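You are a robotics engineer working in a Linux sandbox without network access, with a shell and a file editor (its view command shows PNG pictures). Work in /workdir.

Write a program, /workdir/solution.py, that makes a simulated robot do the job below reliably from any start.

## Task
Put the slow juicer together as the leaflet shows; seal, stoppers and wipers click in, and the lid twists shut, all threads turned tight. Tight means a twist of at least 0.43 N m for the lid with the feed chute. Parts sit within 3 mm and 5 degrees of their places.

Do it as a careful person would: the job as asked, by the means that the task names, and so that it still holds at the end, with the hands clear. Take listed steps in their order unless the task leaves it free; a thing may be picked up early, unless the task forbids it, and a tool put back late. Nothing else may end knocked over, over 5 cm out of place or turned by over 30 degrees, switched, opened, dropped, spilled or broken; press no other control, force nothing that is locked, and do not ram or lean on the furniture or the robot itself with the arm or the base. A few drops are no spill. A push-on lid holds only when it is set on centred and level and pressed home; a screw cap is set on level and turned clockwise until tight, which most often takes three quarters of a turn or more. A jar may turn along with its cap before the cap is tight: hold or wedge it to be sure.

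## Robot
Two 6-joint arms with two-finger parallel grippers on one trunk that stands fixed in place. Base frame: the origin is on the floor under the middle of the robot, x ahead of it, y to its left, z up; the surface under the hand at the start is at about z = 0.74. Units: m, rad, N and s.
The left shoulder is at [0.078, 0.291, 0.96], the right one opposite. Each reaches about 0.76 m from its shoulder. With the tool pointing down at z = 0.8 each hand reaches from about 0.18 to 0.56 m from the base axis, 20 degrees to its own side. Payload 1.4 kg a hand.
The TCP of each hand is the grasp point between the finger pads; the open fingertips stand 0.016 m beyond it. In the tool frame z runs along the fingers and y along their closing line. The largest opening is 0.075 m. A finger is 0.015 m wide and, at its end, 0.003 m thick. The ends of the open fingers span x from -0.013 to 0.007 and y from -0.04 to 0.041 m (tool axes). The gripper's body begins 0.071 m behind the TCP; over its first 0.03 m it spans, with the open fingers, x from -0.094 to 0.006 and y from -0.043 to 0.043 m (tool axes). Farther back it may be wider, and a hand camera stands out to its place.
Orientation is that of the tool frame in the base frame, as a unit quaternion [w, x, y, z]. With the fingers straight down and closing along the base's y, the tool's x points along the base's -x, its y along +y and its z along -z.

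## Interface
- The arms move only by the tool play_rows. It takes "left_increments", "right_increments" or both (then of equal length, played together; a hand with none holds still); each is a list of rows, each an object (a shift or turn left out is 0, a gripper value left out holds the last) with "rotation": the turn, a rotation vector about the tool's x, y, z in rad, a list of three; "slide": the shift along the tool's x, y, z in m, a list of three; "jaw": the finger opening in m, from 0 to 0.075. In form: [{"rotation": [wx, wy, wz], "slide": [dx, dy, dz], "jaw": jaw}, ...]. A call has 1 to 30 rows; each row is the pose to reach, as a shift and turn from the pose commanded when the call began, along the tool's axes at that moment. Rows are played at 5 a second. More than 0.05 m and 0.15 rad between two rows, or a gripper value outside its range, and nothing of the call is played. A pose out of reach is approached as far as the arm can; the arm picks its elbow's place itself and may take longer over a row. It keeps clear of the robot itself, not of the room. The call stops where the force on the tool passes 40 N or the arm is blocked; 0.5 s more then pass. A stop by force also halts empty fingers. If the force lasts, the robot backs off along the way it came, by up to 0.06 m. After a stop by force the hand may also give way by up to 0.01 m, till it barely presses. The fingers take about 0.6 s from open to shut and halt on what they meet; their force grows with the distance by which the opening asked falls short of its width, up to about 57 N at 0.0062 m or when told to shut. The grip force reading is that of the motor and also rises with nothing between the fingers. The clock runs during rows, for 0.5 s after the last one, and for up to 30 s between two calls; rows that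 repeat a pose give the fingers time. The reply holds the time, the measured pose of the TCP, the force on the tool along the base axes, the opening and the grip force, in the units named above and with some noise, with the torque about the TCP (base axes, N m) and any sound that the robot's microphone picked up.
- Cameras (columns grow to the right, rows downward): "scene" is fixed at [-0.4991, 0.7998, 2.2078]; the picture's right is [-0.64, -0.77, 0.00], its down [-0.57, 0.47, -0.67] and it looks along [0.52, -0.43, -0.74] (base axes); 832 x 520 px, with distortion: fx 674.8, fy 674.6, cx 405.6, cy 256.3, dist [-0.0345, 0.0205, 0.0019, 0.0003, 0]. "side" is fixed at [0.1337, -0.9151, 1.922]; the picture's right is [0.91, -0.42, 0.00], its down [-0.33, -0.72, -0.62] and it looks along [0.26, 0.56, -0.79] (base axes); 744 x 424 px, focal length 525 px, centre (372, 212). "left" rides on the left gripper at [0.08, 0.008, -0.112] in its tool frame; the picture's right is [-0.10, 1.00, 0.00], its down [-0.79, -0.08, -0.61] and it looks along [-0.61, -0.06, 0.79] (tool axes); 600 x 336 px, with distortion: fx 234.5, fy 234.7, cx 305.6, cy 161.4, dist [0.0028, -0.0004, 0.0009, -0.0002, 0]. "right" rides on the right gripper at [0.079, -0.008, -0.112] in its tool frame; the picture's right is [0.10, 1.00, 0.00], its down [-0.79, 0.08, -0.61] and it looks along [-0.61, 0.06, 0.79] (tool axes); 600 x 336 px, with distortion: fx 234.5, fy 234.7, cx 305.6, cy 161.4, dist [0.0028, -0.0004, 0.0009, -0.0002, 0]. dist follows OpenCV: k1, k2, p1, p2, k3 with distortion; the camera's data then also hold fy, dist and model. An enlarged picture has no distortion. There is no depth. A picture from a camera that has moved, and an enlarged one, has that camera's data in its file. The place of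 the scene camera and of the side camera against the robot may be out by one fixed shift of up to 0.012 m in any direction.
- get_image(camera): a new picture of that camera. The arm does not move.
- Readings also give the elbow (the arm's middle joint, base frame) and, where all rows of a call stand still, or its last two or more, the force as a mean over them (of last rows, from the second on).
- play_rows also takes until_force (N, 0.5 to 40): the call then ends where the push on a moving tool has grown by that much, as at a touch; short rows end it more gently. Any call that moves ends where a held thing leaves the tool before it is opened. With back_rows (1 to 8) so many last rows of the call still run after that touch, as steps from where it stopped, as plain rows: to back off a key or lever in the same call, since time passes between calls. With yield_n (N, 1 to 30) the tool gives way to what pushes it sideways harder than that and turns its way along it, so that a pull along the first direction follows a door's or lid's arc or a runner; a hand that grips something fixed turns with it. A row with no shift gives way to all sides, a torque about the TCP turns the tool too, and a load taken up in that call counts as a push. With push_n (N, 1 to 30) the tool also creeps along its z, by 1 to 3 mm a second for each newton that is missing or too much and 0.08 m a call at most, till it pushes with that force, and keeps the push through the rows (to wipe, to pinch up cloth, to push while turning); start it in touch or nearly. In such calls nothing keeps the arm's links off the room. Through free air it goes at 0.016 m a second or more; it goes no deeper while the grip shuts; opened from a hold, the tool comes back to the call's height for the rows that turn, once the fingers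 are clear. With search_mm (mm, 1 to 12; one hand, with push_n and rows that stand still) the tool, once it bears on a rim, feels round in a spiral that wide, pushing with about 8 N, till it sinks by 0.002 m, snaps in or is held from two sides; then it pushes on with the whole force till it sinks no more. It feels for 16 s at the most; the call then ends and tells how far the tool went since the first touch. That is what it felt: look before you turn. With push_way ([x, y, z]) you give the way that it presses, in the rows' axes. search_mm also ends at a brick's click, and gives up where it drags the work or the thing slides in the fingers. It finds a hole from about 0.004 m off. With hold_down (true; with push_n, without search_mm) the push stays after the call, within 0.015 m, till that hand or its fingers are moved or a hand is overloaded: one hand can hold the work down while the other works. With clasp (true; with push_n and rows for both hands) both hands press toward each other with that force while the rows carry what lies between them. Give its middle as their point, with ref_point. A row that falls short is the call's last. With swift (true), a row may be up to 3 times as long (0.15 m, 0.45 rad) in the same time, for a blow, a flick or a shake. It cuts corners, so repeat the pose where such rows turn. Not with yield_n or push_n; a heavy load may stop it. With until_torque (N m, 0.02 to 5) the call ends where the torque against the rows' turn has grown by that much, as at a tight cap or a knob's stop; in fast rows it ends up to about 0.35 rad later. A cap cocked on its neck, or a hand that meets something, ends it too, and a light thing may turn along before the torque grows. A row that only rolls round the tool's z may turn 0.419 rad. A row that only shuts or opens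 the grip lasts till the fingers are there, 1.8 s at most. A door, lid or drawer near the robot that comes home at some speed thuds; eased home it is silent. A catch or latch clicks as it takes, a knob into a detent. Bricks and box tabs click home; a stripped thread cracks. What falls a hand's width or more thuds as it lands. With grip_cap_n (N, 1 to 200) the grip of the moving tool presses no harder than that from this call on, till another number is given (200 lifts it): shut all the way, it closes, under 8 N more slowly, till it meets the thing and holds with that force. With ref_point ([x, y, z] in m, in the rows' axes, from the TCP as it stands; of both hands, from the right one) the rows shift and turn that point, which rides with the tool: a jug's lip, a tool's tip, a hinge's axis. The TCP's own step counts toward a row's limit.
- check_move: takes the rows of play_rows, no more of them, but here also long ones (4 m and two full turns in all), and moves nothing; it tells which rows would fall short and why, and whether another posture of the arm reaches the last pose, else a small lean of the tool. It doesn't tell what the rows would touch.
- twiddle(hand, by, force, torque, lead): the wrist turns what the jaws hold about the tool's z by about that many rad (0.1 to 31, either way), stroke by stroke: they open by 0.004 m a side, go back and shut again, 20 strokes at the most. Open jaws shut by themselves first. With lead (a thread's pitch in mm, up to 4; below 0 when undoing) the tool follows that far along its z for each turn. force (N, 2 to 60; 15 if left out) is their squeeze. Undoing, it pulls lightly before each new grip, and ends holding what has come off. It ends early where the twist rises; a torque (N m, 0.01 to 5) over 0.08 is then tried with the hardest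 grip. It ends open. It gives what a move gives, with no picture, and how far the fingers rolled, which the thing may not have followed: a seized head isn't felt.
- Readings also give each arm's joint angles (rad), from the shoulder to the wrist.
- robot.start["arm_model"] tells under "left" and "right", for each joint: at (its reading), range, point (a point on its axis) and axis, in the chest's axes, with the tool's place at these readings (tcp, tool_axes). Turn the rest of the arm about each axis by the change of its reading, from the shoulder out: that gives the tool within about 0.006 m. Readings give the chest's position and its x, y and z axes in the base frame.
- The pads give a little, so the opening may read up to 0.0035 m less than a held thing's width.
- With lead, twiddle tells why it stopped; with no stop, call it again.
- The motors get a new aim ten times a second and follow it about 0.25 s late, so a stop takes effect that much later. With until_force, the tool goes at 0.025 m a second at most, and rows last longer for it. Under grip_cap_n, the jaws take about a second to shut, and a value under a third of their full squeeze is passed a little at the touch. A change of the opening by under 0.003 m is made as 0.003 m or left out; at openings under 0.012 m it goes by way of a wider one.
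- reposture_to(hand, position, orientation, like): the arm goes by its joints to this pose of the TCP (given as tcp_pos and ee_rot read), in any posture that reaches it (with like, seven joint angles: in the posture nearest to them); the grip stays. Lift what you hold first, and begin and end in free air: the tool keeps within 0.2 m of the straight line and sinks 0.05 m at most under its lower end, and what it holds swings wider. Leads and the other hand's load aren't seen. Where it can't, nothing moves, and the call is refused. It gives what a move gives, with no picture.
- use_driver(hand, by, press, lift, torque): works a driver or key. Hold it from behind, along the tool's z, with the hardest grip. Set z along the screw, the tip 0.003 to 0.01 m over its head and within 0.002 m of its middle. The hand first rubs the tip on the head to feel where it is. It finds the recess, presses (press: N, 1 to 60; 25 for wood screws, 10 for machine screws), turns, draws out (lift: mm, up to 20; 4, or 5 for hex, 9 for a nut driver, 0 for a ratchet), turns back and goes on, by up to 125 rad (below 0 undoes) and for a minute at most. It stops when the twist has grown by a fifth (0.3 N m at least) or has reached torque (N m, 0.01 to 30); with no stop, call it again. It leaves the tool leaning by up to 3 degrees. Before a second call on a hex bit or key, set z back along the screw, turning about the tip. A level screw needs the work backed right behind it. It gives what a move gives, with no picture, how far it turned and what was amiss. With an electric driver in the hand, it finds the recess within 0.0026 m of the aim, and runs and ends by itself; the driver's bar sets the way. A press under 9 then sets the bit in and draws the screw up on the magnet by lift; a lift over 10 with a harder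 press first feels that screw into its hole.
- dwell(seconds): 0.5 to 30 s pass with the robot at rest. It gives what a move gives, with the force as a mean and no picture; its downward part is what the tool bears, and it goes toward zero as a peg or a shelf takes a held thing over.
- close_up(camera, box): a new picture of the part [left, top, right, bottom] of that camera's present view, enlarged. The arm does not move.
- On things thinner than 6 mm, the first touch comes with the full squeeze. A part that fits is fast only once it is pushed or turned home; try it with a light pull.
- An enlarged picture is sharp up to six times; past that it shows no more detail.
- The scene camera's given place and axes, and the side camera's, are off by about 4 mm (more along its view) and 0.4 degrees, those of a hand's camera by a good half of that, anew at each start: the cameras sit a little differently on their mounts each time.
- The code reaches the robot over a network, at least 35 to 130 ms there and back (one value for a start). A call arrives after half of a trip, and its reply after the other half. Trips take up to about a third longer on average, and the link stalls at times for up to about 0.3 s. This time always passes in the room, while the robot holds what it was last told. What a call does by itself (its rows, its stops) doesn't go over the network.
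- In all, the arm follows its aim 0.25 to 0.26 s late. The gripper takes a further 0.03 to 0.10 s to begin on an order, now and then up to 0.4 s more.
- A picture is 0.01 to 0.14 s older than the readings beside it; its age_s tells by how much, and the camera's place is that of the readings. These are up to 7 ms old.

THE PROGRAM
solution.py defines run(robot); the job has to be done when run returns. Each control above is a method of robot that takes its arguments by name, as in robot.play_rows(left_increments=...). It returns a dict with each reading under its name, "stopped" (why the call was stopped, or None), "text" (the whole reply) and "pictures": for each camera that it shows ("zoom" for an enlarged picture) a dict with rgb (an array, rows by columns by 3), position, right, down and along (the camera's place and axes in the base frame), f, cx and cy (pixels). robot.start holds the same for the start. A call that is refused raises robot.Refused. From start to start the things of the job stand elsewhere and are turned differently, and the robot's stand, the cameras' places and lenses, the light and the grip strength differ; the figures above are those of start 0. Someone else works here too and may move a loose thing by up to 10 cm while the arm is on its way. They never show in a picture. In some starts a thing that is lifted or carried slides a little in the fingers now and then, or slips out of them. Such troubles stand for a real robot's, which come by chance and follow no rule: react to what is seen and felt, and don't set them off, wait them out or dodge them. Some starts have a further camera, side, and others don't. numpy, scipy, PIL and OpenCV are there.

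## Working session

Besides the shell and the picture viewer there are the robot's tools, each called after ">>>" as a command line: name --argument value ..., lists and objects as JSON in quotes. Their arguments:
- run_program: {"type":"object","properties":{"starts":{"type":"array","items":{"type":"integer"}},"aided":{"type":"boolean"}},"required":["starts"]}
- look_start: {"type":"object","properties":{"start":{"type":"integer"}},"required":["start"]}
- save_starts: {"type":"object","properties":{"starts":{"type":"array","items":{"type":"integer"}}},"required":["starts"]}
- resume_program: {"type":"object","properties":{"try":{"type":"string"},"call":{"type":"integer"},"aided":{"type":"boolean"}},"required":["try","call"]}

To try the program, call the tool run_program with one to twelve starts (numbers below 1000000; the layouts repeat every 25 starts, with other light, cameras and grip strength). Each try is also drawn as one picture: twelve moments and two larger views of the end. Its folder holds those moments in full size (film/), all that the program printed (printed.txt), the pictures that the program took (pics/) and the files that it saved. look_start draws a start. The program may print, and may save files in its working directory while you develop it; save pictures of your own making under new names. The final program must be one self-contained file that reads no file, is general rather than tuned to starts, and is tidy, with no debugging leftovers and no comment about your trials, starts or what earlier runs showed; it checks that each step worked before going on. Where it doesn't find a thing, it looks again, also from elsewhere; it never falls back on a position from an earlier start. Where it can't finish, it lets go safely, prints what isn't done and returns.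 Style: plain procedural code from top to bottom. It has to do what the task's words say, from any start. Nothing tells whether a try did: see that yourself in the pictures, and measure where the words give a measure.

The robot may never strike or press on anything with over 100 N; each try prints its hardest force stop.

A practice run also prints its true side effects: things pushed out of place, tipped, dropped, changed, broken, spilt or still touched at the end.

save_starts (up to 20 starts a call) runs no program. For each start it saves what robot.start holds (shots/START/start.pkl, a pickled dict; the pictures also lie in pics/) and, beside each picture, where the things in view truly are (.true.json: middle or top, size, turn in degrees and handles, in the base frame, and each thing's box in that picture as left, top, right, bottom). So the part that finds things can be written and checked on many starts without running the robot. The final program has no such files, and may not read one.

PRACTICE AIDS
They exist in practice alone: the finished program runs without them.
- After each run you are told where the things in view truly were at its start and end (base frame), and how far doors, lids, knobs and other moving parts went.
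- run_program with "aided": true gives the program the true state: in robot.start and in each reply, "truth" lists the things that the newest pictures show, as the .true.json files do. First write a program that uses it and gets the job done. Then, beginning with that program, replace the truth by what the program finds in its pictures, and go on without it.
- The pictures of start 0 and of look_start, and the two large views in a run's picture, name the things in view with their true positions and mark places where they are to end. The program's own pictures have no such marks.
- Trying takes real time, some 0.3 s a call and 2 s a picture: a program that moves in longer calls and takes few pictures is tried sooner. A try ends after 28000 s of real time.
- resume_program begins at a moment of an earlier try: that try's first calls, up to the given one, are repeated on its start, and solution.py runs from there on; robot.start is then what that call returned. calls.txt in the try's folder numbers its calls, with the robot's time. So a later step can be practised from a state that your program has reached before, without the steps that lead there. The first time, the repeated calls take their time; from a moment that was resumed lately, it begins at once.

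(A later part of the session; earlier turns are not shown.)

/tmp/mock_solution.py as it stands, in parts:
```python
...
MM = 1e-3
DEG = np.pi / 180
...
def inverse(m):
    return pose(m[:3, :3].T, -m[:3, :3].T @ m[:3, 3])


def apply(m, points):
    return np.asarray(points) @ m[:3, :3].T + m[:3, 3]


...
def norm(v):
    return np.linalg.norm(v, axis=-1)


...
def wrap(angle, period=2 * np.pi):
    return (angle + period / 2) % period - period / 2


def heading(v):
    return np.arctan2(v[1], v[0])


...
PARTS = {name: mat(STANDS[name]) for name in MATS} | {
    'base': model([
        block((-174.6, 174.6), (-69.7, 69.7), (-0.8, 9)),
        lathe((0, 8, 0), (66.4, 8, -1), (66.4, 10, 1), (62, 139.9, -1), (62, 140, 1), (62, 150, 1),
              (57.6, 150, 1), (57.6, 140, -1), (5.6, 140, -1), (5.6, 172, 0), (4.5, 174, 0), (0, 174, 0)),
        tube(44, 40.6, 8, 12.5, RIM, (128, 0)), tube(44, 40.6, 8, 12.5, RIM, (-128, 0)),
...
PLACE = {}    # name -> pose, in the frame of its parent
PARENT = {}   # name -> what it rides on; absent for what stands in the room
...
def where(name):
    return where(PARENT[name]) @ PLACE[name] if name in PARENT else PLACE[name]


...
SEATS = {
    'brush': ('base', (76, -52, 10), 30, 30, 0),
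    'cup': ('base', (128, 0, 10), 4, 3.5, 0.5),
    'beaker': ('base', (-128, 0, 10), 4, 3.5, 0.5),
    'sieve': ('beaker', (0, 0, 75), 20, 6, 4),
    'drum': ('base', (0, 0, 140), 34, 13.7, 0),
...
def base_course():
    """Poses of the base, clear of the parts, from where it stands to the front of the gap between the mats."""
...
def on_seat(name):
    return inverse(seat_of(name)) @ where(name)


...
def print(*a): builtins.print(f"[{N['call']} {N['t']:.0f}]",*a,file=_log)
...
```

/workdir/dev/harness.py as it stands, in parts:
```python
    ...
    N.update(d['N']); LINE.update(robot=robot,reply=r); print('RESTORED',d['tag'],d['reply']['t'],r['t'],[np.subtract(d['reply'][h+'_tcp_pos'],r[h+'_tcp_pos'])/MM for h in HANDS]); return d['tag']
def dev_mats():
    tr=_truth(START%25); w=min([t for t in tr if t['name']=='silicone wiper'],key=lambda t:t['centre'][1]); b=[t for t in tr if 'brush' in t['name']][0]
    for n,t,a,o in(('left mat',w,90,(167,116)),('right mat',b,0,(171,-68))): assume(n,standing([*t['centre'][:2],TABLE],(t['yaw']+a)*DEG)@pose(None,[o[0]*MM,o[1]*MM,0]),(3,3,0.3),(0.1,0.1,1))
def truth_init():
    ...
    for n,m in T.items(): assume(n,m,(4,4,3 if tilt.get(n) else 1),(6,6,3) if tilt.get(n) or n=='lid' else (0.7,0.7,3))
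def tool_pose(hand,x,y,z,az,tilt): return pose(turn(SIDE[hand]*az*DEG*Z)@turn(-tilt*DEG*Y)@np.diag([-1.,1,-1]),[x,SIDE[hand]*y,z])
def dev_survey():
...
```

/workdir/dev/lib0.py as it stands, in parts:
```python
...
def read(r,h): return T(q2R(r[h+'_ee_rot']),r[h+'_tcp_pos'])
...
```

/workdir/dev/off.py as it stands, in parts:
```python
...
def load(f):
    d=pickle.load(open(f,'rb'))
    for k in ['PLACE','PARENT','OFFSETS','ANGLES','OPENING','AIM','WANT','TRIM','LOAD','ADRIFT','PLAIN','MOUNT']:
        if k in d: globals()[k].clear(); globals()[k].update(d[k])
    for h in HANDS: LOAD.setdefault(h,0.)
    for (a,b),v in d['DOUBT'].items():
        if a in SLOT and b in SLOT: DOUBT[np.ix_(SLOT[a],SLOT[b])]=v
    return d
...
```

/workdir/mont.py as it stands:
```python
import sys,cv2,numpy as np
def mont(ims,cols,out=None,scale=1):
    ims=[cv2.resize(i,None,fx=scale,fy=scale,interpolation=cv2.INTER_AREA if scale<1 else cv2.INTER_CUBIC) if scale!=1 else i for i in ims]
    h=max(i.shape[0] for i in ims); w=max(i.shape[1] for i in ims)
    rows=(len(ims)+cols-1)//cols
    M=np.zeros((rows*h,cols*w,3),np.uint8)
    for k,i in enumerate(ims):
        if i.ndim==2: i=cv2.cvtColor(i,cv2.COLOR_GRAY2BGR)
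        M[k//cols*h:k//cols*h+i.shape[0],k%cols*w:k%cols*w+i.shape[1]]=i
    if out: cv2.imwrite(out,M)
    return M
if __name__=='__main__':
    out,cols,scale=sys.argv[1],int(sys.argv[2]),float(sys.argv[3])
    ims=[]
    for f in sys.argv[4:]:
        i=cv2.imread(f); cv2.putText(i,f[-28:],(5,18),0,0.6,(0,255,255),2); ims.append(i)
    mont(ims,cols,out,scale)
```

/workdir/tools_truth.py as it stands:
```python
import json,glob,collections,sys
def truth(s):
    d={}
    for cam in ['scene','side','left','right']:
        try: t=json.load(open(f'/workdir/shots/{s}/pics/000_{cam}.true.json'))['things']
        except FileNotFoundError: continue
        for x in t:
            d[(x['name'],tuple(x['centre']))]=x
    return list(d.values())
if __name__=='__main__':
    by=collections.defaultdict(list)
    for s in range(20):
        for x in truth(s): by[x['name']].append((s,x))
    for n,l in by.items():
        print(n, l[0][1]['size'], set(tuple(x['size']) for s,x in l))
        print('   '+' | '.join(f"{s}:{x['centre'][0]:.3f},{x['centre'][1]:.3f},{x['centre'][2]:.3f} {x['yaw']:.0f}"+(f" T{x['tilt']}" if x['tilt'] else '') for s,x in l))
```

>>> run_program --starts '[101,102,104,109]'

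```text
start 101: the program ran to its end; ended at 2096 s after 2442 calls; force stops 0; side effects: none; picture: runs/044_start101/film.png
truly, at the start (base frame, m): juicer motor base middle [0.465, 0.019, 0.827], turned -22.0 degrees; juice beaker middle [0.392, -0.247, 0.795], turned -120.0 degrees; foam sieve middle [0.323, -0.373, 0.762], turned -89.0 degrees; pulp cup middle [0.428, -0.357, 0.8], turned -89.0 degrees; cleaning brush middle [0.256, -0.286, 0.765], turned 1.0 degrees; juicing drum middle [0.582, 0.388, 0.786], turned 74.0 degrees; wiper frame middle [0.38, 0.455, 0.77], turned -90.0 degrees; steel strainer middle [0.364, 0.305, 0.777], turned 101.0 degrees; auger middle [0.633, -0.508, 0.771], turned 25.0 degrees; feed funnel middle [0.647, -0.381, 0.763], turned 7.0 degrees; food pusher middle [0.314, -0.498, 0.797], turned 19.0 degrees; shaft seal middle [0.269, 0.509, 0.76], turned 106.0 degrees; juice stopper middle [0.416, 0.205, 0.753], turned -170.0 degrees; pulp stopper middle [0.252, 0.201, 0.754], turned 68.0 degrees; silicone wiper middle [0.257, 0.31, 0.775], turned -90.0 degrees; silicone wiper middle [0.257, 0.255, 0.775], turned -90.0 degrees
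truly, at the end (base frame, m): juicer motor base middle [0.322, -0.008, 0.827], turned -92.0 degrees; juice beaker middle [0.324, 0.118, 0.797], turned -11.0 degrees; foam sieve middle [0.323, 0.117, 0.839], turned 66.0 degrees; pulp cup middle [0.313, -0.136, 0.802], turned -168.0 degrees; cleaning brush middle [0.261, -0.081, 0.813], turned -19.0 degrees; juicing drum middle [0.324, -0.008, 0.918], turned -93.0 degrees; wiper frame middle [0.318, -0.007, 0.917], turned -94.0 degrees; steel strainer middle [0.317, -0.007, 0.924], turned 85.0 degrees; auger middle [0.319, -0.008, 0.93], turned 101.0 degrees; feed funnel middle [0.318, -0.007, 1.027], turned 53.0 degrees; food pusher middle [0.318, -0.008, 1.011], turned 125.0 degrees; shaft seal middle [0.318, -0.007, 0.893], turned -23.0 degrees; juice stopper middle [0.324, 0.089, 0.927], turned 100.0 degrees; pulp stopper middle [0.312, -0.103, 0.927], turned -88.0 degrees; silicone wiper middle [0.322, 0.046, 0.927], turned 85.0 degrees; silicone wiper middle [0.346, 0.242, 0.75], turned 53.0 degrees
GAVE UP ('wiper 2',)
DONE 2096.3

start 102: the program ran to its end; ended at 2177 s after 2329 calls; force stops 0; side effects: none; picture: runs/044_start102/film.png
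truly, at the start (base frame, m): juicer motor base middle [0.513, -0.074, 0.827], turned 1.0 degrees; juice beaker middle [0.35, -0.291, 0.795], turned 158.0 degrees; foam sieve middle [0.336, -0.463, 0.762], turned -93.0 degrees; pulp cup middle [0.435, -0.428, 0.8], turned -174.0 degrees; cleaning brush middle [0.275, -0.372, 0.765], turned -3.0 degrees; juicing drum middle [0.527, 0.302, 0.786], turned -91.0 degrees; wiper frame middle [0.367, 0.39, 0.77], turned -91.0 degrees; steel strainer middle [0.354, 0.158, 0.777], turned -111.0 degrees; auger middle [0.477, -0.615, 0.772], turned -131.0 degrees; feed funnel middle [0.658, -0.541, 0.762], turned -105.0 degrees; food pusher middle [0.292, -0.586, 0.797], turned 25.0 degrees; shaft seal middle [0.23, 0.419, 0.76], turned -114.0 degrees; juice stopper middle [0.252, 0.158, 0.761], turned 117.0 degrees; pulp stopper middle [0.251, 0.307, 0.761], turned -91.0 degrees; silicone wiper middle [0.242, 0.247, 0.775], turned -91.0 degrees; silicone wiper middle [0.241, 0.192, 0.775], turned -91.0 degrees
truly, at the end (base frame, m): juicer motor base middle [0.325, -0.076, 0.827], turned -90.0 degrees; juice beaker middle [0.321, 0.052, 0.797], turned -62.0 degrees; foam sieve middle [0.32, 0.051, 0.839], turned -1.0 degrees; pulp cup middle [0.568, 0.099, 0.778], turned -89.0 degrees; cleaning brush middle [0.27, -0.156, 0.813], turned 71.0 degrees; juicing drum middle [0.328, -0.076, 0.918], turned -91.0 degrees; wiper frame middle [0.322, -0.076, 0.917], turned 88.0 degrees; steel strainer middle [0.323, -0.076, 0.924], turned -108.0 degrees; auger middle [0.323, -0.076, 0.93], turned -55.0 degrees; feed funnel middle [0.322, -0.076, 1.027], turned -63.0 degrees; food pusher middle [0.322, -0.076, 1.011], turned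 -157.0 degrees; shaft seal middle [0.322, -0.075, 0.893], turned 102.0 degrees; juice stopper middle [0.324, 0.021, 0.927], turned 155.0 degrees; pulp stopper middle [0.32, -0.171, 0.927], turned 110.0 degrees; silicone wiper middle [0.321, -0.129, 0.927], turned -92.0 degrees; silicone wiper middle [0.324, -0.023, 0.927], turned -92.0 degrees
GAVE UP ('cup',)
DONE 2177.3

start 104: the program ran to its end; ended at 1950 s after 2238 calls; force stops 0; side effects: none; picture: runs/044_start104/film.png
truly, at the start (base frame, m): juicer motor base middle [0.382, -0.102, 0.827], turned 4.0 degrees; juice beaker middle [0.348, -0.34, 0.795], turned 123.0 degrees; foam sieve middle [0.333, -0.471, 0.762], turned -84.0 degrees; pulp cup middle [0.439, -0.455, 0.8], turned 102.0 degrees; cleaning brush middle [0.258, -0.39, 0.765], turned 6.0 degrees; juicing drum middle [0.542, 0.295, 0.786], turned -89.0 degrees; wiper frame middle [0.379, 0.377, 0.77], turned -89.0 degrees; steel strainer middle [0.383, 0.217, 0.777], turned -89.0 degrees; auger middle [0.467, -0.566, 0.773], turned 179.0 degrees; feed funnel middle [0.596, -0.492, 0.766], turned -75.0 degrees; food pusher middle [0.367, -0.563, 0.797], turned -84.0 degrees; shaft seal middle [0.264, 0.405, 0.76], turned -89.0 degrees; juice stopper middle [0.338, 0.113, 0.751], turned 167.0 degrees; pulp stopper middle [0.299, 0.276, 0.761], turned 39.0 degrees; silicone wiper middle [0.259, 0.229, 0.775], turned -89.0 degrees; silicone wiper middle [0.261, 0.174, 0.775], turned -89.0 degrees
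truly, at the end (base frame, m): juicer motor base middle [0.326, -0.1, 0.827], turned -91.0 degrees; juice beaker middle [0.323, 0.028, 0.797], turned -126.0 degrees; foam sieve middle [0.321, 0.027, 0.839], turned 28.0 degrees; pulp cup middle [0.32, -0.228, 0.802], turned 28.0 degrees; cleaning brush middle [0.27, -0.179, 0.813], turned 91.0 degrees; juicing drum middle [0.328, -0.1, 0.918], turned -92.0 degrees; wiper frame middle [0.321, -0.099, 0.917], turned -90.0 degrees; steel strainer middle [0.321, -0.099, 0.924], turned -113.0 degrees; auger middle [0.322, -0.1, 0.93], turned -119.0 degrees; feed funnel middle [0.321, -0.099, 1.027], turned -48.0 degrees; food pusher middle [0.321, -0.099, 1.011], turned -5.0 degrees; shaft seal middle [0.322, -0.099, 0.893], turned 110.0 degrees; juice stopper middle [0.325, -0.003, 0.927], turned 158.0 degrees; pulp stopper middle [0.319, -0.195, 0.927], turned -8.0 degrees; silicone wiper middle [0.308, 0.172, 0.75], turned 75.0 degrees; silicone wiper middle [0.321, -0.045, 0.927], turned -90.0 degrees
GAVE UP ('wiper 2',)
DONE 1949.6

start 109: the program ran to its end; ended at 2690 s after 2817 calls; force stops 0; side effects: none; picture: runs/044_start109/film.png
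truly, at the start (base frame, m): juicer motor base middle [0.539, -0.053, 0.827], turned 28.0 degrees; juice beaker middle [0.466, -0.292, 0.795], turned -86.0 degrees; foam sieve middle [0.376, -0.425, 0.762], turned -86.0 degrees; pulp cup middle [0.48, -0.402, 0.8], turned -86.0 degrees; cleaning brush middle [0.303, -0.342, 0.765], turned 4.0 degrees; juicing drum middle [0.597, 0.283, 0.786], turned -91.0 degrees; wiper frame middle [0.427, 0.442, 0.77], turned -2.0 degrees; steel strainer middle [0.394, 0.169, 0.777], turned -1.0 degrees; auger middle [0.433, -0.569, 0.771], turned 113.0 degrees; feed funnel middle [0.73, -0.477, 0.758], turned -1.0 degrees; food pusher middle [0.332, -0.51, 0.797], turned 16.0 degrees; shaft seal middle [0.286, 0.409, 0.76], turned -75.0 degrees; juice stopper middle [0.461, 0.272, 0.761], turned 98.0 degrees; pulp stopper middle [0.478, 0.22, 0.761], turned 69.0 degrees; silicone wiper middle [0.312, 0.231, 0.775], turned -91.0 degrees; silicone wiper middle [0.311, 0.176, 0.775], turned -91.0 degrees
truly, at the end (base frame, m): juicer motor base middle [0.336, -0.086, 0.83], turned -93.0 degrees; juice beaker middle [0.338, 0.042, 0.798], turned -96.0 degrees; foam sieve middle [0.336, 0.043, 0.84], turned -171.0 degrees; pulp cup middle [0.326, -0.212, 0.808], turned 3.0 degrees; cleaning brush middle [0.335, -0.287, 0.754], turned -94.0 degrees; juicing drum middle [0.338, -0.084, 0.921], turned -94.0 degrees; wiper frame middle [0.332, -0.082, 0.92], turned -100.0 degrees; steel strainer middle [0.331, -0.082, 0.927], turned -18.0 degrees; auger middle [0.332, -0.084, 0.933], turned -155.0 degrees; feed funnel middle [0.331, -0.081, 1.03], turned 75.0 degrees; food pusher middle [0.332, -0.081, 1.014], turned 96.0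 degrees; shaft seal middle [0.332, -0.083, 0.896], turned 122.0 degrees; juice stopper middle [0.338, 0.013, 0.928], turned 43.0 degrees; pulp stopper middle [0.325, -0.178, 0.932], turned 26.0 degrees; silicone wiper middle [0.323, -0.134, 0.931], turned -100.0 degrees; silicone wiper middle [0.341, -0.029, 0.929], turned -99.0 degrees
GAVE UP ('brush',)
DONE 2689.7
```

```bash
cd /workdir; for s in 101 102 104 109; do echo == $s; grep -h "Setback\|DROP\|Not done" runs/044_start$s/log.txt | cut -c1-110; done; cat > /tmp/t3.py <<'E'
exec(open('/workdir/dev/off.py').read())
import re
for f in sorted(glob.glob('/workdir/ck/*_0[34][4-9,0].pkl'),key=lambda f:(f.split('_')[-1],f.split('_')[0],float(f.split('_')[1]))):
    d=load(f)
    if d['tag'] in('frame','wiper 1','wiper 2','strainer','auger'): print(f.split('/')[-1].split('_')[0]*(d['tag']=='frame'), round(wrap(heading(on_seat('frame')[:3,0]),np.pi)/DEG,1), end='\n' if d['tag']=='auger' else ' ')
E
python3 /tmp/t3.py
```

```text
== 101
[216 228] DROP brush [ 0.26 -0.22  0.95]
[219 231] Setback: let fall on purpose: brush.
[496 466] Setback: the cup does not sit in its place.
[1318 1209] DROP wiper 2 [0.34 0.13 0.98]
[1321 1212] Setback: let fall on purpose: wiper 2.
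[1430 1305] Setback: the hands cannot get at the wiper 2.
[1524 1373] Setback: the hands cannot get at the wiper 2.
[1618 1443] Setback: the hands cannot get at the wiper 2.
[1712 1512] Setback: the hands cannot get at the wiper 2.
[1806 1583] Setback: the hands cannot get at the wiper 2.
[1900 1654] Setback: the hands cannot get at the wiper 2.
[1902 1664] Not done: wiper 2
[2070 1796] Setback: a hand was stopped.
== 102
[262 280] Setback: the beaker is not where it was.
[455 455] DROP cup [ 0.4  -0.31  0.92]
[458 458] Setback: let fall on purpose: cup.
[620 586] Setback: the auger is not where it was.
[761 752] Setback: the hands cannot get at the cup.
[855 821] Setback: the hands cannot get at the cup.
[931 882] Setback: the hands cannot get at the cup.
[1007 944] Setback: the hands cannot get at the cup.
[1087 1044] Setback: the hands cannot get at the cup.
[1089 1064] Not done: cup
[2174 2038] DROP pusher [ 0.47 -0.36  1.01]
[2177 2041] Setback: let fall on purpose: pusher.
== 104
[981 923] DROP wiper 1 [0.3  0.2  0.85]
[984 926] Setback: let fall on purpose: wiper 1.
[1183 1102] Setback: the wiper 2 is not where it was.
[1273 1186] Setback: the hands cannot get at the wiper 2.
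[1355 1247] Setback: the hands cannot get at the wiper 2.
[1437 1312] Setback: the hands cannot get at the wiper 2.
[1525 1378] Setback: the hands cannot get at the wiper 2.
[1619 1448] Setback: the hands cannot get at the wiper 2.
[1707 1512] Setback: the hands cannot get at the wiper 2.
[1709 1519] Not done: wiper 2
[2003 1762] DROP funnel [ 0.52 -0.22  1.  ]
[2006 1765] Setback: let fall on purpose: funnel.
== 109
[224 239] Setback: the hands were stopped with the base.
[420 441] Setback: the hands were stopped with the base.
[608 624] DROP brush [ 0.3  -0.26  0.89]
[611 627] Setback: let fall on purpose: brush.
[781 787] Setback: the hands cannot get at the brush.
[875 857] Setback: the hands cannot get at the brush.
[969 937] Setback: the hands cannot get at the brush.
[1063 1014] Setback: the hands cannot get at the brush.
[1157 1089] Setback: the hands cannot get at the brush.
[1251 1166] Setback: the hands cannot get at the brush.
[1253 1177] Not done: brush
[1608 1597] Setback: the sieve does not go in.
[1799 1760] DROP seal [0.34 0.37 0.83]
[1802 1766] Setback: let fall on purpose: seal.
50 0.2  0.1  0.1  0.2  0.2
53 -0.7  -0.9  -1.0  -1.0  -0.9
57 -0.0  -0.1  -0.2  -0.2  -0.2
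68 0.0  -0.4  -0.3  -0.3  -0.3
78 -0.4  -0.4  0.2  0.2  0.3
66 -0.2 67 -0.1  -0.2  -2.2  -2.2  -2.1
39 -0.1  -0.3  -0.4  -0.4  -0.4
81 -0.6  -1.0  -1.4  -1.4  -1.5
82 -0.2  0.5  0.8  0.8  0.8
83 -0.2  -0.5  -0.7  -0.7  -0.7
101 -0.3  -0.3  -0.3  -0.3  -0.3
102 0.2  0.1  -2.8  -2.8  -2.8
104 0.8  0.6  0.6  0.6  0.7
109 -4.3  -4.8  -4.9  -4.9  -4.9
```

```bash
cd /workdir && cat lg2.sh; sed -n '/CHECKPOINT survey/,/CHECKPOINT base/p' runs/044_start109/log.txt | grep -v "guess\|settle\|jolt\|  ov\|flip\|located\|check:" | cut -c1-250 | head -70
```

```text
#!/bin/sh
# lg2.sh run regex [width] : matching log lines, shortened
grep -h "$2" /workdir/runs/$1/log.txt | sed 's/  */ /g; s/\[ /[/g; s/ \]/]/g; s/\(\.[0-9][0-9]\)[0-9]*/\1/g; s/array//g; s/np.float64//g' | cut -c1-${3:-150}
```

```bash
cd /workdir && ./lg2.sh 044_start109 "stroke\|bear\|carry\|base width\|!!\|Setback\|grips\|located base\|CHECKPOINT base" 230 | head -42
```

```text
[96 66] located base 0.68 0.44 [543.21 -62.22 827.53] tilt 0 yaw 28
[96 66] located base 0.69 0.49 [542.84 -58.44 827.47] tilt 0 yaw 28
[127 134] grips [50. 20.]
[127 134] stroke 12 25 [0.44 -0.05] 25.0
[169 173] base width {'left': 0.00, 'right': 0.00}
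[171 178] bear [0.94 1.01] {'left': 12.5, 'right': 12.5}
[172 182] carry [32.16 28.73] [([-3.89, 3.85, 1.84]), ([0.47, 1.93, 5.27])] {'left': 0.00, 'right': 0.00}
[173 185] carry [33.95 30.32] [([-4.62, 2.64, 0.05]), ([0.33, 1.15, 3.68])] {'left': 0.00, 'right': 0.00}
[181 195] grips [5. 45.]
[181 195] stroke 11 15 [0.35 -0.08] -65.0
[222 235] base width {'left': 0.00, 'right': 0.00}
[223 238] !! play_rows stopped in row 11 (right hand): the held thing left the tool; the commanded pose is now the measured one [('stopped in row 11 (right hand)', 'the held thing left the tool; the commanded pose is now the measu
[224 239] !! play_rows None [('right hand out of reach, approached as far as the arm can', 'row 2 (row 2: the arm would meet the other arm; short by 0.02 m and 0.01 rad)')]
[224 239] Setback: the hands were stopped with the base.
[323 318] located base 0.74 0.51 [419.73 -33.44 826.87] tilt 0 yaw 23
[323 318] located base 0.74 0.51 [420.18 -32.56 826.17] tilt 0 yaw 23
[324 338] grips [3. 40.]
[324 338] stroke 8 14 [0.37 -0.06] -45.0
[366 378] base width {'left': 0.00, 'right': 0.00}
[368 383] bear [2.69 -0.4] {'left': 12.5, 'right': 12.5}
[369 387] carry [35.69 37.51] [([0.14, -1.6 , -1.69]), ([-4.92, -2.22, -3.51])] {'left': 0.00, 'right': 0.00}
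[370 388] carry [35.58 36.4] [([0.01, -2.98, -1.58]), ([-4.99, -2.15, -2.4])] {'left': 0.00, 'right': 0.00}
[379 397] grips [20. 30.]
[379 397] stroke 8 8 [0.33 -0.08] -90.0
[416 432] base width {'left': 0.00, 'right': 0.00}
[417 435] !! play_rows stopped in row 10 (right hand): the held thing left the tool; the commanded pose is now the measured one [('stopped in row 10 (right hand)', 'the held thing left the tool; the commanded pose is now the measu
[420 441] Setback: the hands were stopped with the base.
[520 523] located base 0.74 0.48 [354.05 -51.02 826.68] tilt 0 yaw -44
[520 523] located base 0.73 0.47 [354.04 -51.09 826.73] tilt 0 yaw -44
[521 537] grips [35. 5.]
[521 537] stroke 8 8 [0.33 -0.08] -90.0
[561 570] base width {'left': 0.00, 'right': 0.00}
[563 575] bear [-1. 2.63] {'left': 12.5, 'right': 12.5}
[564 578] carry [41.6 35.92] [([-2.1 , 0.99, -7.6]), ([1.56, -0.32, -1.92])] {'left': 0.00, 'right': 0.00}
[565 580] carry [40.47 34.11] [([-3.35, 0.45, -6.47]), ([-0.15, -0.9 , -0.11])] {'left': 0.00, 'right': 0.00}
[579 600] CHECKPOINT base call 579
[611 627] Setback: let fall on purpose: brush.
[781 787] Setback: the hands cannot get at the brush.
[875 857] Setback: the hands cannot get at the brush.
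[969 937] Setback: the hands cannot get at the brush.
[1063 1014] Setback: the hands cannot get at the brush.
[1157 1089] Setback: the hands cannot get at the brush.
```

View /workdir/runs/044_start109/film.png

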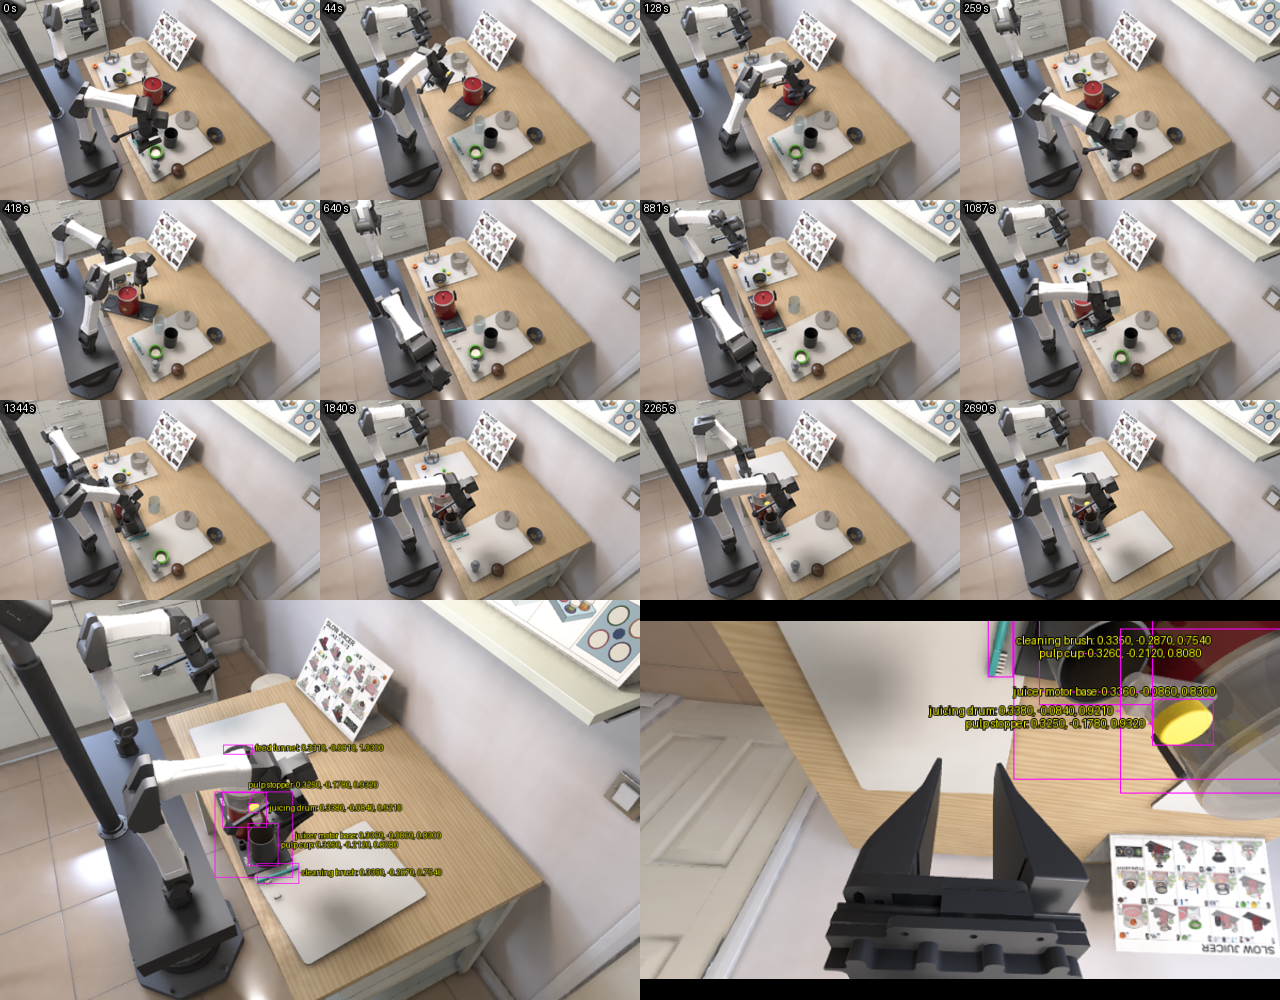

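```bash
cd /workdir && grep -h "base width\|grips\|\] at \|above" runs/044_start109/log.txt | head -32 | cut -c1-90 | tr '\n' ';'; echo; for r in runs/04[04]_* runs/03[68]_*; do echo $r $(grep -h "grips\|base width\|bear" $r/log.txt | sed 's/^\[[0-9 ]*\]//; s/grips 0\.[0-9]*/grips/; s/base width//; s/.left.://g; s/.right.://g; s/  */ /g; s/bear.*{/L{/' | tr '\n' ' ' | cut -c1-250); done; grep -h "ov[0-9]* " runs/044_start109/log.txt | awk -F'[][ ]' '$2>205 && $2<224 || $2>400 && $2<418' | cut -c1-100
```

```text
[127 134] grips [50. 20.];[159 156] above 2.367084815110141;[162 159] above 2.0879364714761603;[165 162] above 1.6967307051410248;[166 166] at 1.6401660353954268;[167 169] at 2.2429555657681526;[168 172] at 2.069351848086213;[169 173] base width {'left': 0.0065, 'right': 0.0057};[181 195] grips [ 5. 45.];[213 221] above 3.9448057830898136;[216 224] above 3.1507141628042015;[219 228] above 3.027260191497095;[220 231] at 2.8505608695292106;[221 234] at 1.341883288949443;[222 235] base width {'left': 0.0065, 'right': 0.0062};[324 338] grips [ 3. 40.];[356 361] above 3.0384025257869705;[359 365] above 2.332501670950294;[362 368] above 1.674950764164662;[363 372] at 2.5513933846262624;[364 375] at 1.5830803013007884;[365 377] at 1.7750661159412688;[366 378] base width {'left': 0.0065, 'right': 0.0062};[379 397] grips [20. 30.];[411 423] above 3.0379579469938416;[414 427] above 1.4361177528366658;[415 430] at 1.1690107870001856;[416 432] base width {'left': 0.0073, 'right': 0.0065};[521 537] grips [35.  5.];[553 558] above 2.263890156099133;[556 562] above 2.5750904791372995;[559 565] above 2.4506643456212625;
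runs/040_start39 grips [40. 55.] 1 { 0.0, 0.0048} grips [40. 60.] 2 { 0.0054, 0.0061} L{ 12.5, 12.5}
runs/040_start81 grips [55. 30.] 1 { 0.0064, 0.0058} L{ 12.5, 12.5} grips [ 3. 40.] 0 { 0.0061, 0.0051} L{ 12.5, 12.5} grips [ 5. 35.] 0 { 0.007, 0.0064} L{ 12.5, 12.5}
runs/040_start82 grips [20. 60.] 1 { 0.005, 0.0068} L{ 12.5, 12.5}
runs/040_start83 grips [40. 3.] 0 { 0.0058, 0.0067} L{ 12.5, 12.5} L{ np.float64(12.626837735779226), np.float64(13.565795193524615)}
runs/044_start101 grips [ 3. 35.] { 0.007, 0.0059} L{ 12.5, 12.5} L{ np.float64(13.720915516553005), np.float64(12.722436314549816)}
runs/044_start102 grips [45. 10.] { 0.006, 0.006} L{ 12.5, 12.5} grips [75. 20.] { 0.0067, 0.006} L{ 12.5, 12.5}
runs/044_start104 grips [35. 15.] { 0.0053, 0.0063} L{ 12.5, 12.5} L{ np.float64(13.59338515182069), np.float64(13.334707987707288)} grips [30. 15.] { 0.0059, 0.0059} L{ 12.5, 12.5}
runs/044_start109 grips [50. 20.] { 0.0065, 0.0057} L{ 12.5, 12.5} grips [ 5. 45.] { 0.0065, 0.0062} grips [ 3. 40.] { 0.0065, 0.0062} L{ 12.5, 12.5} grips [20. 30.] { 0.0073, 0.0065} grips [35. 5.] { 0.0062, 0.0065} L{ 12.5, 12.5}
runs/036_start57 grips [25. 70.] { 0.0047, 0.0065} L{ 12.5, 12.5} grips [-10. 10.] { 0.0068, 0.0062} L{ 12.5, 12.5} L{ np.float64(12.844794617319868), np.float64(13.510057812247247)}
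runs/036_start58
runs/036_start68 grips [30. 55.] { 0.0055, 0.0066} L{ 12.5, 12.5} grips [30. 50.] { 0.0051, 0.0051} L{ 12.5, 12.5}
runs/036_start78 grips [40. 0.] { 0.0052, 0.0053} L{ 12.5, 12.5}
runs/038_start56 grips [50. 70.] grips [-30. 70.] grips [75. 35.] grips [ 75. -20.] grips [50. 70.] grips [-30. 70.] grips [75. 35.]
runs/038_start58
runs/038_start66 grips [60. 0.] { 0.0067, 0.0064} L{ 12.5, 12.5} grips [ 30. -10.] { 0.0064, 0.007} L{ 12.5, 12.5}
runs/038_start67 grips [-5. 45.] grips [-5. 40.] { 0.006, 0.0056} L{ 12.5, 12.5} grips [-25. 25.] { 0.0076, 0.0066} L{ 12.5, 12.5}
[210 217]   ov22 le,ri base:0.73[-0.4 -0.6  0.1]
[213 221]   ov23 le,ri base:0.70[0.  0.3 0. ]
[216 224]   ov24 le,ri base:0.71[ 0. -0.  0.]
[219 228]   ov25 le,ri base:0.70[-0. -0.  0.]
[408 419]   ov45 le,ri base:0.74[ 0.  -0.7  0.1]
[411 423]   ov46 le,ri base:0.71[-0.1  0.2  0. ]
[414 427]   ov47 le,ri base:0.72[ 0.  -0.1 -0. ]
```

```bash
cd /workdir && cat > seg.sh <<'E'
#!/bin/sh
# seg.sh run from to [exclude-regex] [width]: log lines of a range of calls
awk -F'[][ ]' -v a=$2 -v b=$3 '$2>=a && $2<=b' /workdir/runs/$1/log.txt | grep -v "${4:-settle\|guess\|flip}" | sed 's/  */ /g; s/\[ /[/g; s/ \]/]/g; s/\(\.[0-9][0-9]\)[0-9]*/\1/g; s/array//g; s/np.float64//g' | cut -c1-${5:-130}
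E
chmod +x seg.sh; ./seg.sh 044_start101 470 496 | tail -22; ./seg.sh 044_start101 497 640 | grep "located\|survey\|PART\|SET\|table"; echo; ./seg.sh 044_start101 2045 2075 | tail -12
```

```text
[470 443] table 
[474 443] jolt cup 0.55 0.65 JOLTED
[474 443] ov39 ri,le,sc,si cup:0.71[-0.8 -0.9 -0.8] base:0.68[-0.2 0.1 -0.1]
[477 448] jolt cup 0.6 0.6 
[477 448] ov40 ri,le cup:0.63[0. 0.6 -0.2] base:0.65[-0. -0. -0.]
[477 448] gate h 7.7 off [-2.57 2.43] rot [0.17 0.58 -1.8] sd 0.17
[480 452] jolt cup 0.66 0.66 
[480 452] ov41 ri,le cup:0.69[-0.2 0.5 -0.2] base:0.63[0. -0. -0.]
[480 452] gate h 6.4 off [-0.65 0.93] rot [-0.1 -0.18 0.19] sd 0.16
[481 455] peck 2 [0. 0.] h 0.7 off [2.14 -2.03] rot [-0.33 -0.31 0.15]
[485 458] jolt cup 0.49 0.46 
[485 458] ov42 le,ri cup:0.65[0.7 2.1 6.1] base:0.67[0. -0. 0.]
[485 458] SET cup [-3.25 2.84 6.13] 2.8 0.65 False
[489 458] jolt cup 0.36 0.34 
[489 458] ov43 le,ri,sc,si cup:0.65[0.6 2.1 6.1] base:0.67[-0.1 0. -0.]
[489 458] SET cup [-3.31 2.87 6.15] 2.8 0.65 False
[496 466] jolt cup 0.39 0.47 JOLTED
[496 466] ov44 le,ri,sc,si cup:0.62[-1.2 -1.5 4.4] base:0.69[-0. 0. -0.]
[496 466] SET cup [1.66 -0.88 4.43] 0.3 0.62 False
[496 466] Setback: the cup does not sit in its place.
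[585 536] survey []
[585 536] located left mat 0.9 0.58 [428.45 370.3 750.] tilt 0 yaw 0
[585 536] located right mat 0.75 0.61 [430.01 -356.74 750.56] tilt 1 yaw 1
[585 536] PART cup right seat True tilts [15. 14.] [0.32 -0.14 0.75] [0. -0. 1.]
[603 544] table pusher:0.73 drum:0.77
[631 564] table 

[2062 1781] ov134 ri lid:0.55[-0.2 0.6 0.]
[2064 1784] jolt lid 0.57 0.57 
[2064 1784] ov135 ri lid:0.57[0.2 -0.4 0.]
[2064 1784] above 2.27
[2066 1787] jolt lid 0.54 0.57 
[2066 1787] ov136 ri lid:0.54[-0. 0.1 -0.]
[2066 1787] above 1.97
[2067 1790] at 1.65
[2068 1792] at 0.57
[2069 1794] width 44.8 45.4 52.5
[2070 1796] !! play_rows stopped in row 7 (right hand): the held thing left the tool; the commanded pose is now the measured one [
[2070 1796] Setback: a hand was stopped.
```

```bash
cd /workdir && ./seg.sh 044_start102 235 262 | tail -5; ./lg2.sh 044_start102 "located beaker\|located auger\|located cup\|survey \|PART" 100 | head -24; echo; ./seg.sh 044_start109 1490 1608 "settle\|jolt\| ov" | grep -n "" | sed -n '1,12p;40,60p' | cut -c1-110;  ./seg.sh 044_start109 1609 1790 | grep "located sie\|survey\|PART\|SET\|peck\|gate\|review" | head -14
```

```text
[244 274] CHECKPOINT base call 244
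[244 274] direct brush 2.76
[244 274] PART brush right seat True tilts [19. 70.] [0.27 -0.15 0.75] [-0. -0. 1.]
[262 280] table pusher:0.81 beaker:0.35
[262 280] Setback: the beaker is not where it was.
[96 66] survey ['left mat', 'right mat', 'sieve', 'cup', 'strainer', 'funnel', 'auger', 'seal', 'jui
[96 66] located cup 0.75 0.45 [435.16 -430.86 800.93] tilt 0 yaw 1
[96 66] located auger 0.77 0.66 [477.82 -617.99 770.29] tilt 15 yaw -42
[96 66] located beaker 0.67 0.58 [349.99 -293.34 796.4] tilt 0 yaw -1
[117 121] located auger 0.75 0.61 [477.93 -618.15 771.35] tilt 15 yaw -39
[244 274] PART brush right seat True tilts [19. 70.] [0.27 -0.15 0.75] [-0. -0. 1.]
[350 345] survey beaker:0.43 ['beaker']
[350 345] located beaker 0.67 0.55 [331.05 -304.44 795.28] tilt 1 yaw -1
[350 345] PART brush right seat True tilts [26. 70.] [0.27 -0.15 0.75] [-0. -0. 1.]
[426 434] PART cup right seat True tilts [15. 15.] [0.32 -0.21 0.75] [-0. 0. 1.]
[554 526] survey cup:0.20 ['cup']
[554 526] located cup 0.86 0.39 [485.11 -325.25 785.46] tilt 90 yaw -115
[564 543] located cup 0.88 0.44 [485.12 -325.13 785.62] tilt 90 yaw -104
[709 653] survey auger:0.68 ['auger']
[709 653] located auger 0.52 0.31 [478.03 -618.07 771.14] tilt 15 yaw -54
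[719 697] located auger 0.56 0.38 [477.99 -617.93 771.29] tilt 15 yaw -55
[855 821] survey []
[931 882] survey []
[1007 944] survey []
[1077 1001] survey auger:0.67 ['auger']
[1077 1001] located auger 0.44 0.19 [478.14 -617.94 771.29] tilt 16 yaw -57
[1087 1044] located auger 0.54 0.31 [478. -617.72 771.89] tilt 15 yaw -40
[1090 1065] PART beaker right seat True tilts [9. 9.] [0.32 0.05 0.75] [-0. 0. 1.]
[1159 1123] PART sieve right seat True tilts [10. 9.] [0.32 0.05 0.83] [-0. 0. 1.]

1:[1495 1436] table 
2:[1500 1444] above 0.45
3:[1501 1447] at 0.38
4:[1502 1448] width 10.0 6.19 49.7
5:[1526 1462] table 
6:[1533 1468] gate h 11.2 off [1.48 -1.77] rot [0.19 -0.12 0.06] sd 2.18
7:[1536 1471] gate h 9.5 off [2.08 -2.44] rot [-0.07 -0.54 -0.17] sd 2.18
8:[1537 1474] peck 2 [0. 0.] h 5.9 off [2.41 0.19] rot [0.14 -0.56 0.17]
9:[1538 1477] peck 2 [-1.18 -0.29] h 6.4 off [0.78 -0.22] rot [0.05 -0.45 -0.24]
10:[1539 1479] peck 2 [-1.55 -0.63] h 6.1 off [1.02 0.01] rot [0.06 -0.64 0.16]
11:[1540 1482] peck 2 [-1.77 -0.17] h 6.3 off [1.51 -0.71] rot [-0.11 -0.62 -0.25]
12:[1543 1485] gate h 8.6 off [2.52 -2.64] rot [0.02 -0.5 -0.18] sd 2.19
40:[1589 1566] peck 2 [-4.93 -4.99] h 10.0 off [1.09 1.44] rot [1.29 -1.49 0.38]
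41:[1590 1568] peck 2 [-4.34 -7.9] h 10.0 off [-0.37 0.43] rot [1.36 -1.31 0.49]
42:[1593 1571] gate h 10.6 off [1.89 -1.03] rot [0.09 0.22 0.02] sd 2.24
43:[1596 1574] gate h 8.7 off [2.51 -0.6] rot [0.12 -0.18 -0.01] sd 2.24
44:[1597 1577] peck 2 [-3.46 -5.89] h 9.0 off [0.17 0.57] rot [1.01 -1.46 0.14]
45:[1598 1580] peck 2 [-5.54 -7.49] h 9.4 off [-1.53 -0.19] rot [1.23 -1.3 0.42]
46:[1599 1583] peck 2 [-2.37 -7.81] h 8.8 off [1.08 -0.94] rot [1.23 -1.21 0.44]
47:[1600 1586] peck 2 [-4.44 -5.46] h 9.1 off [-2.61 -0.49] rot [0.96 -0.77 0.22]
48:[1603 1588] gate h 8.1 off [1.6 0.31] rot [0.3 0.72 -0.05] sd 2.25
49:[1606 1591] gate h 8.8 off [1.45 -0.77] rot [0.3 0.32 -0.17] sd 2.25
50:[1607 1594] peck 2 [-3.43 -7.63] h 9.0 off [-0.61 -0.89] rot [1.32 -1.08 0.4]
51:[1608 1597] peck 2 [-1.22 -5.48] h 8.4 off [0.81 -1.] rot [1.06 -0.75 0.32]
52:[1608 1597] Setback: the sieve does not go in.
[1664 1646] survey []
[1691 1664] gate h 10.2 off [2.31 -1.68] rot [0.29 -0.23 1.61] sd 2.32
[1694 1667] gate h 8.3 off [1.67 -2.64] rot [-0.16 -0.34 -0.38] sd 2.32
[1695 1670] peck 2 [0. 0.] h 5.0 off [3.55 -0.69] rot [0.08 -0.66 -0.19]
[1699 1674] SET sieve [-2.02 0.16 -0.25] 0.2 0.81 True
[1704 1683] PART drum left seat True tilts [29. 29.] [0.34 -0.09 0.88] [0. 0.02 1.]
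[1757 1717] gate h 14.1 off [-2.72 -0.77] rot [-0.07 0.83 -0.46] sd 0.16
[1760 1721] gate h 13.9 off [-2.1 0.57] rot [0.03 0.56 -0.07] sd 0.15
[1761 1724] peck 2 [0. 0.] h 8.1 off [-2.35 -2.04] rot [-0.6 0.42 -0.28]
[1762 1726] peck 1.5 [0. 0.] h 1.6 off [-1.98 -0.81] rot [-0.47 0.19 0.13]
[1763 1728] peck 1.5 [0. 0.] h 0.8 off [-1.59 0.1] rot [-0.09 0.17 0.23]
[1767 1731] SET drum [-0.21 -0.91 0.28] 0.1 0.59 True
[1770 1737] PART seal left seat True tilts [24. 25.] [0.34 -0.09 0.89] [0. 0.02 1.]
```

```bash
cd /workdir && cat > /tmp/t4.py <<'E'
exec(open('/workdir/dev/off.py').read())
import builtins
from tools_truth import truth as _truth
_h=open('/workdir/dev/harness.py').read(); exec(_h[_h.index('def dev_mats'):_h.index('def tool_pose')]); MOCK=True
def gaps(course):
    out=[]
    for m in course:
        g={n:norm(np.maximum(np.abs(apply(inverse(m)@where(n),PARTS[n]['skin'])[:,:2])-PARTS['base']['box'][1][:2],0)).min() for n in SEATS if n in PLACE}
        n=min(g,key=g.get); out.append((g[n],n))
    return out
def show(tag):
    c=base_course(); g=gaps(c); k=int(np.argmin([x[0] for x in g]))
    print(tag,len(c),'start gap',round(g[0][0]/MM),'min',round(g[k][0]/MM),g[k][1],'at',k,'end',round(g[-1][0]/MM),c[-1][:2,3],round(heading(c[-1][:3,0])/DEG))
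for START in range(20):
    PLACE.clear(); PARENT.clear(); truth_init(); show(START)
for f in sorted(glob.glob('/workdir/ck/10*_044.pkl')):
    if pickle.load(open(f,'rb'))['tag']=='survey': load(f); show(f[-16:])
E
python3 /tmp/t4.py; ./lg2.sh 044_start102 "stroke\|carry" 150
```

```text
0 17 start gap 33 min 22 beaker at 9 end 24 [ 0.34 -0.06] -90
1 17 start gap 57 min 20 beaker at 15 end 20 [ 0.32 -0.02] -90
2 25 start gap 101 min 3 beaker at 13 end 7 [ 0.32 -0.07] -90
3 19 start gap 98 min 30 beaker at 16 end 32 [0.32 0.02] -90
4 14 start gap 89 min 14 beaker at 9 end 20 [ 0.32 -0.1 ] -90
5 22 start gap 80 min 28 pulp stopper at 19 end 29 [0.42 0.03] -90
6 24 start gap 102 min 25 juice stopper at 21 end 25 [ 0.37 -0.05] -90
7 22 start gap 71 min 19 beaker at 20 end 19 [0.3  0.01] -100
8 14 start gap 51 min 25 beaker at 8 end 35 [0.32 0.02] -90
9 25 start gap 63 min 15 strainer at 22 end 20 [ 0.33 -0.07] -90
10 19 start gap 83 min 26 strainer at 17 end 26 [0.32 0.03] -90
11 22 start gap 51 min 25 strainer at 20 end 25 [ 0.39 -0.09] -90
12 16 start gap 81 min 34 beaker at 7 end 48 [0.32 0.03] -90
13 15 start gap 84 min 19 strainer at 12 end 24 [0.31 0.01] -70
14 25 start gap 67 min 16 strainer at 22 end 18 [ 0.44 -0.02] -90
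15 14 start gap 21 min 21 juice stopper at 0 end 29 [0.32 0.01] -90
16 21 start gap 45 min 26 pulp stopper at 16 end 30 [ 0.38 -0.05] -90
17 21 start gap 67 min 22 pulp stopper at 18 end 27 [ 0.32 -0.08] -90
18 28 start gap 64 min 10 beaker at 7 end 23 [0.37 0.04] -80
19 22 start gap 15 min 15 lid at 0 end 44 [0.4  0.07] -90
[128 136] stroke 6 25 [0.46 -0.08] -5.00
[170 180] carry [32.66 28.03] [([-2.3 , 4.06, 1.34]), ([1.25, -0.25, 5.97])] {'left': 0.00, 'right': 0.00}
[179 189] stroke 20 20 [0.32 -0.07] -90.0
[228 245] carry [30.15 30.18] [([1.83, 3.39, 3.85]), ([0.79, 3.71, 3.82])] {'left': 0.00, 'right': 0.00}
[229 248] carry [32.48 32.35] [([0.63, 2.09, 1.52]), ([-0.83, 1.71, 1.65])] {'left': 0.00, 'right': 0.00}
[230 251] carry [33.35 33.49] [([-0.12, 0.51, 0.65]), ([-0.84, 1.47, 0.51])] {'left': 0.00, 'right': 0.00}
[231 253] carry [32.74 33.33] [([0.82, 1.26, 1.26]), ([0.24, 1.97, 0.67])] {'left': 0.00, 'right': 0.00}
```

```bash
cd /workdir && for r in runs/03[568]_* runs/04[04]_*; do echo ${r#runs/} $(sed -n '/PART sieve/,/CHECKPOINT sieve/p' $r/log.txt | grep "peck\|SET sieve" | sed 's/.*peck \([0-9.]*\).* h \([-0-9.]*\) .*/\2/; s/.*SET sieve\(.*\)\] \([0-9.]*\) .*/| \1 \2/' | tr '\n' ' ' | cut -c1-200); done; ./seg.sh 044_start109 1490 1560 "settle\|peck\|gate" | grep " ov" | cut -c1-100
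```

```text
035_start50 17.1 18.0 17.8 18.0 2.5 | [0.86 1.61 0.09 0.4
035_start53 5.0 | [-1.3 -0.41 -0.17 0.4
036_start57 3.0 | [-0.12 -0.37 -0.14 0.3
036_start58
036_start68 3.1 | [-0.26 -0.01 0.13 0.4
036_start78 3.4 | [-0.04 0.49 0.12 0.4
038_start56
038_start58
038_start66 3.7 | [-0.37 -0.49 -0.39 0.7
038_start67 3.4 | [1.26 1.12 0.83 0.3
040_start39 4.2 | [-0.55 -0.23 -0.2 0.4
040_start81 3.8 | [-0.07 0.13 -0.32 0.7
040_start82 3.8 | [ 0.65 -1.92 -0.55 0.4
040_start83 5.7 4.6 | [-0.33 0.36 0.86 0.4
044_start101 2.1 | [-0.83 0.58 -0.18 0.3
044_start102 4.8 | [-0.18 0.97 0.34 0.3
044_start104 2.8 | [-0.26 1.53 -0.13 0.7
044_start109 5.9 6.4 6.1 6.3 6.9 6.9 6.7 6.8 6.9 7.2 7.2 7.5 7.0 6.9 7.3 7.1 8.7 8.5 8.7 8.6 10.4 10.2 10.0 10.0 9.0 9.4 8.8 9.1 9.0 8.4 5.0 | [-2.02 0.16 -0.25 0.2
[1498 1440] ov110 ri sieve:0.80[-1. -0.7 -0.1]
[1500 1444] ov111 ri sieve:0.80[-0.1 0.2 0.1]
[1504 1450] ov112 ri 
[1530 1462] ov113 ri,le,sc,si beaker:0.83[-1.4 -0. 0.2]
[1533 1468] ov114 ri,le beaker:0.68[-0. 0. -0.]
[1536 1471] ov115 ri,le beaker:0.68[0. 0. 0.]
[1543 1485] ov116 ri,le beaker:0.70[0.1 0.1 -0.]
[1546 1488] ov117 ri,le beaker:0.47[0. -0.1 0.]
[1553 1502] ov118 ri,le beaker:0.68[-0.6 -0. 0.]
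[1556 1505] ov119 ri,le beaker:0.28[0. 0. 0.]
```

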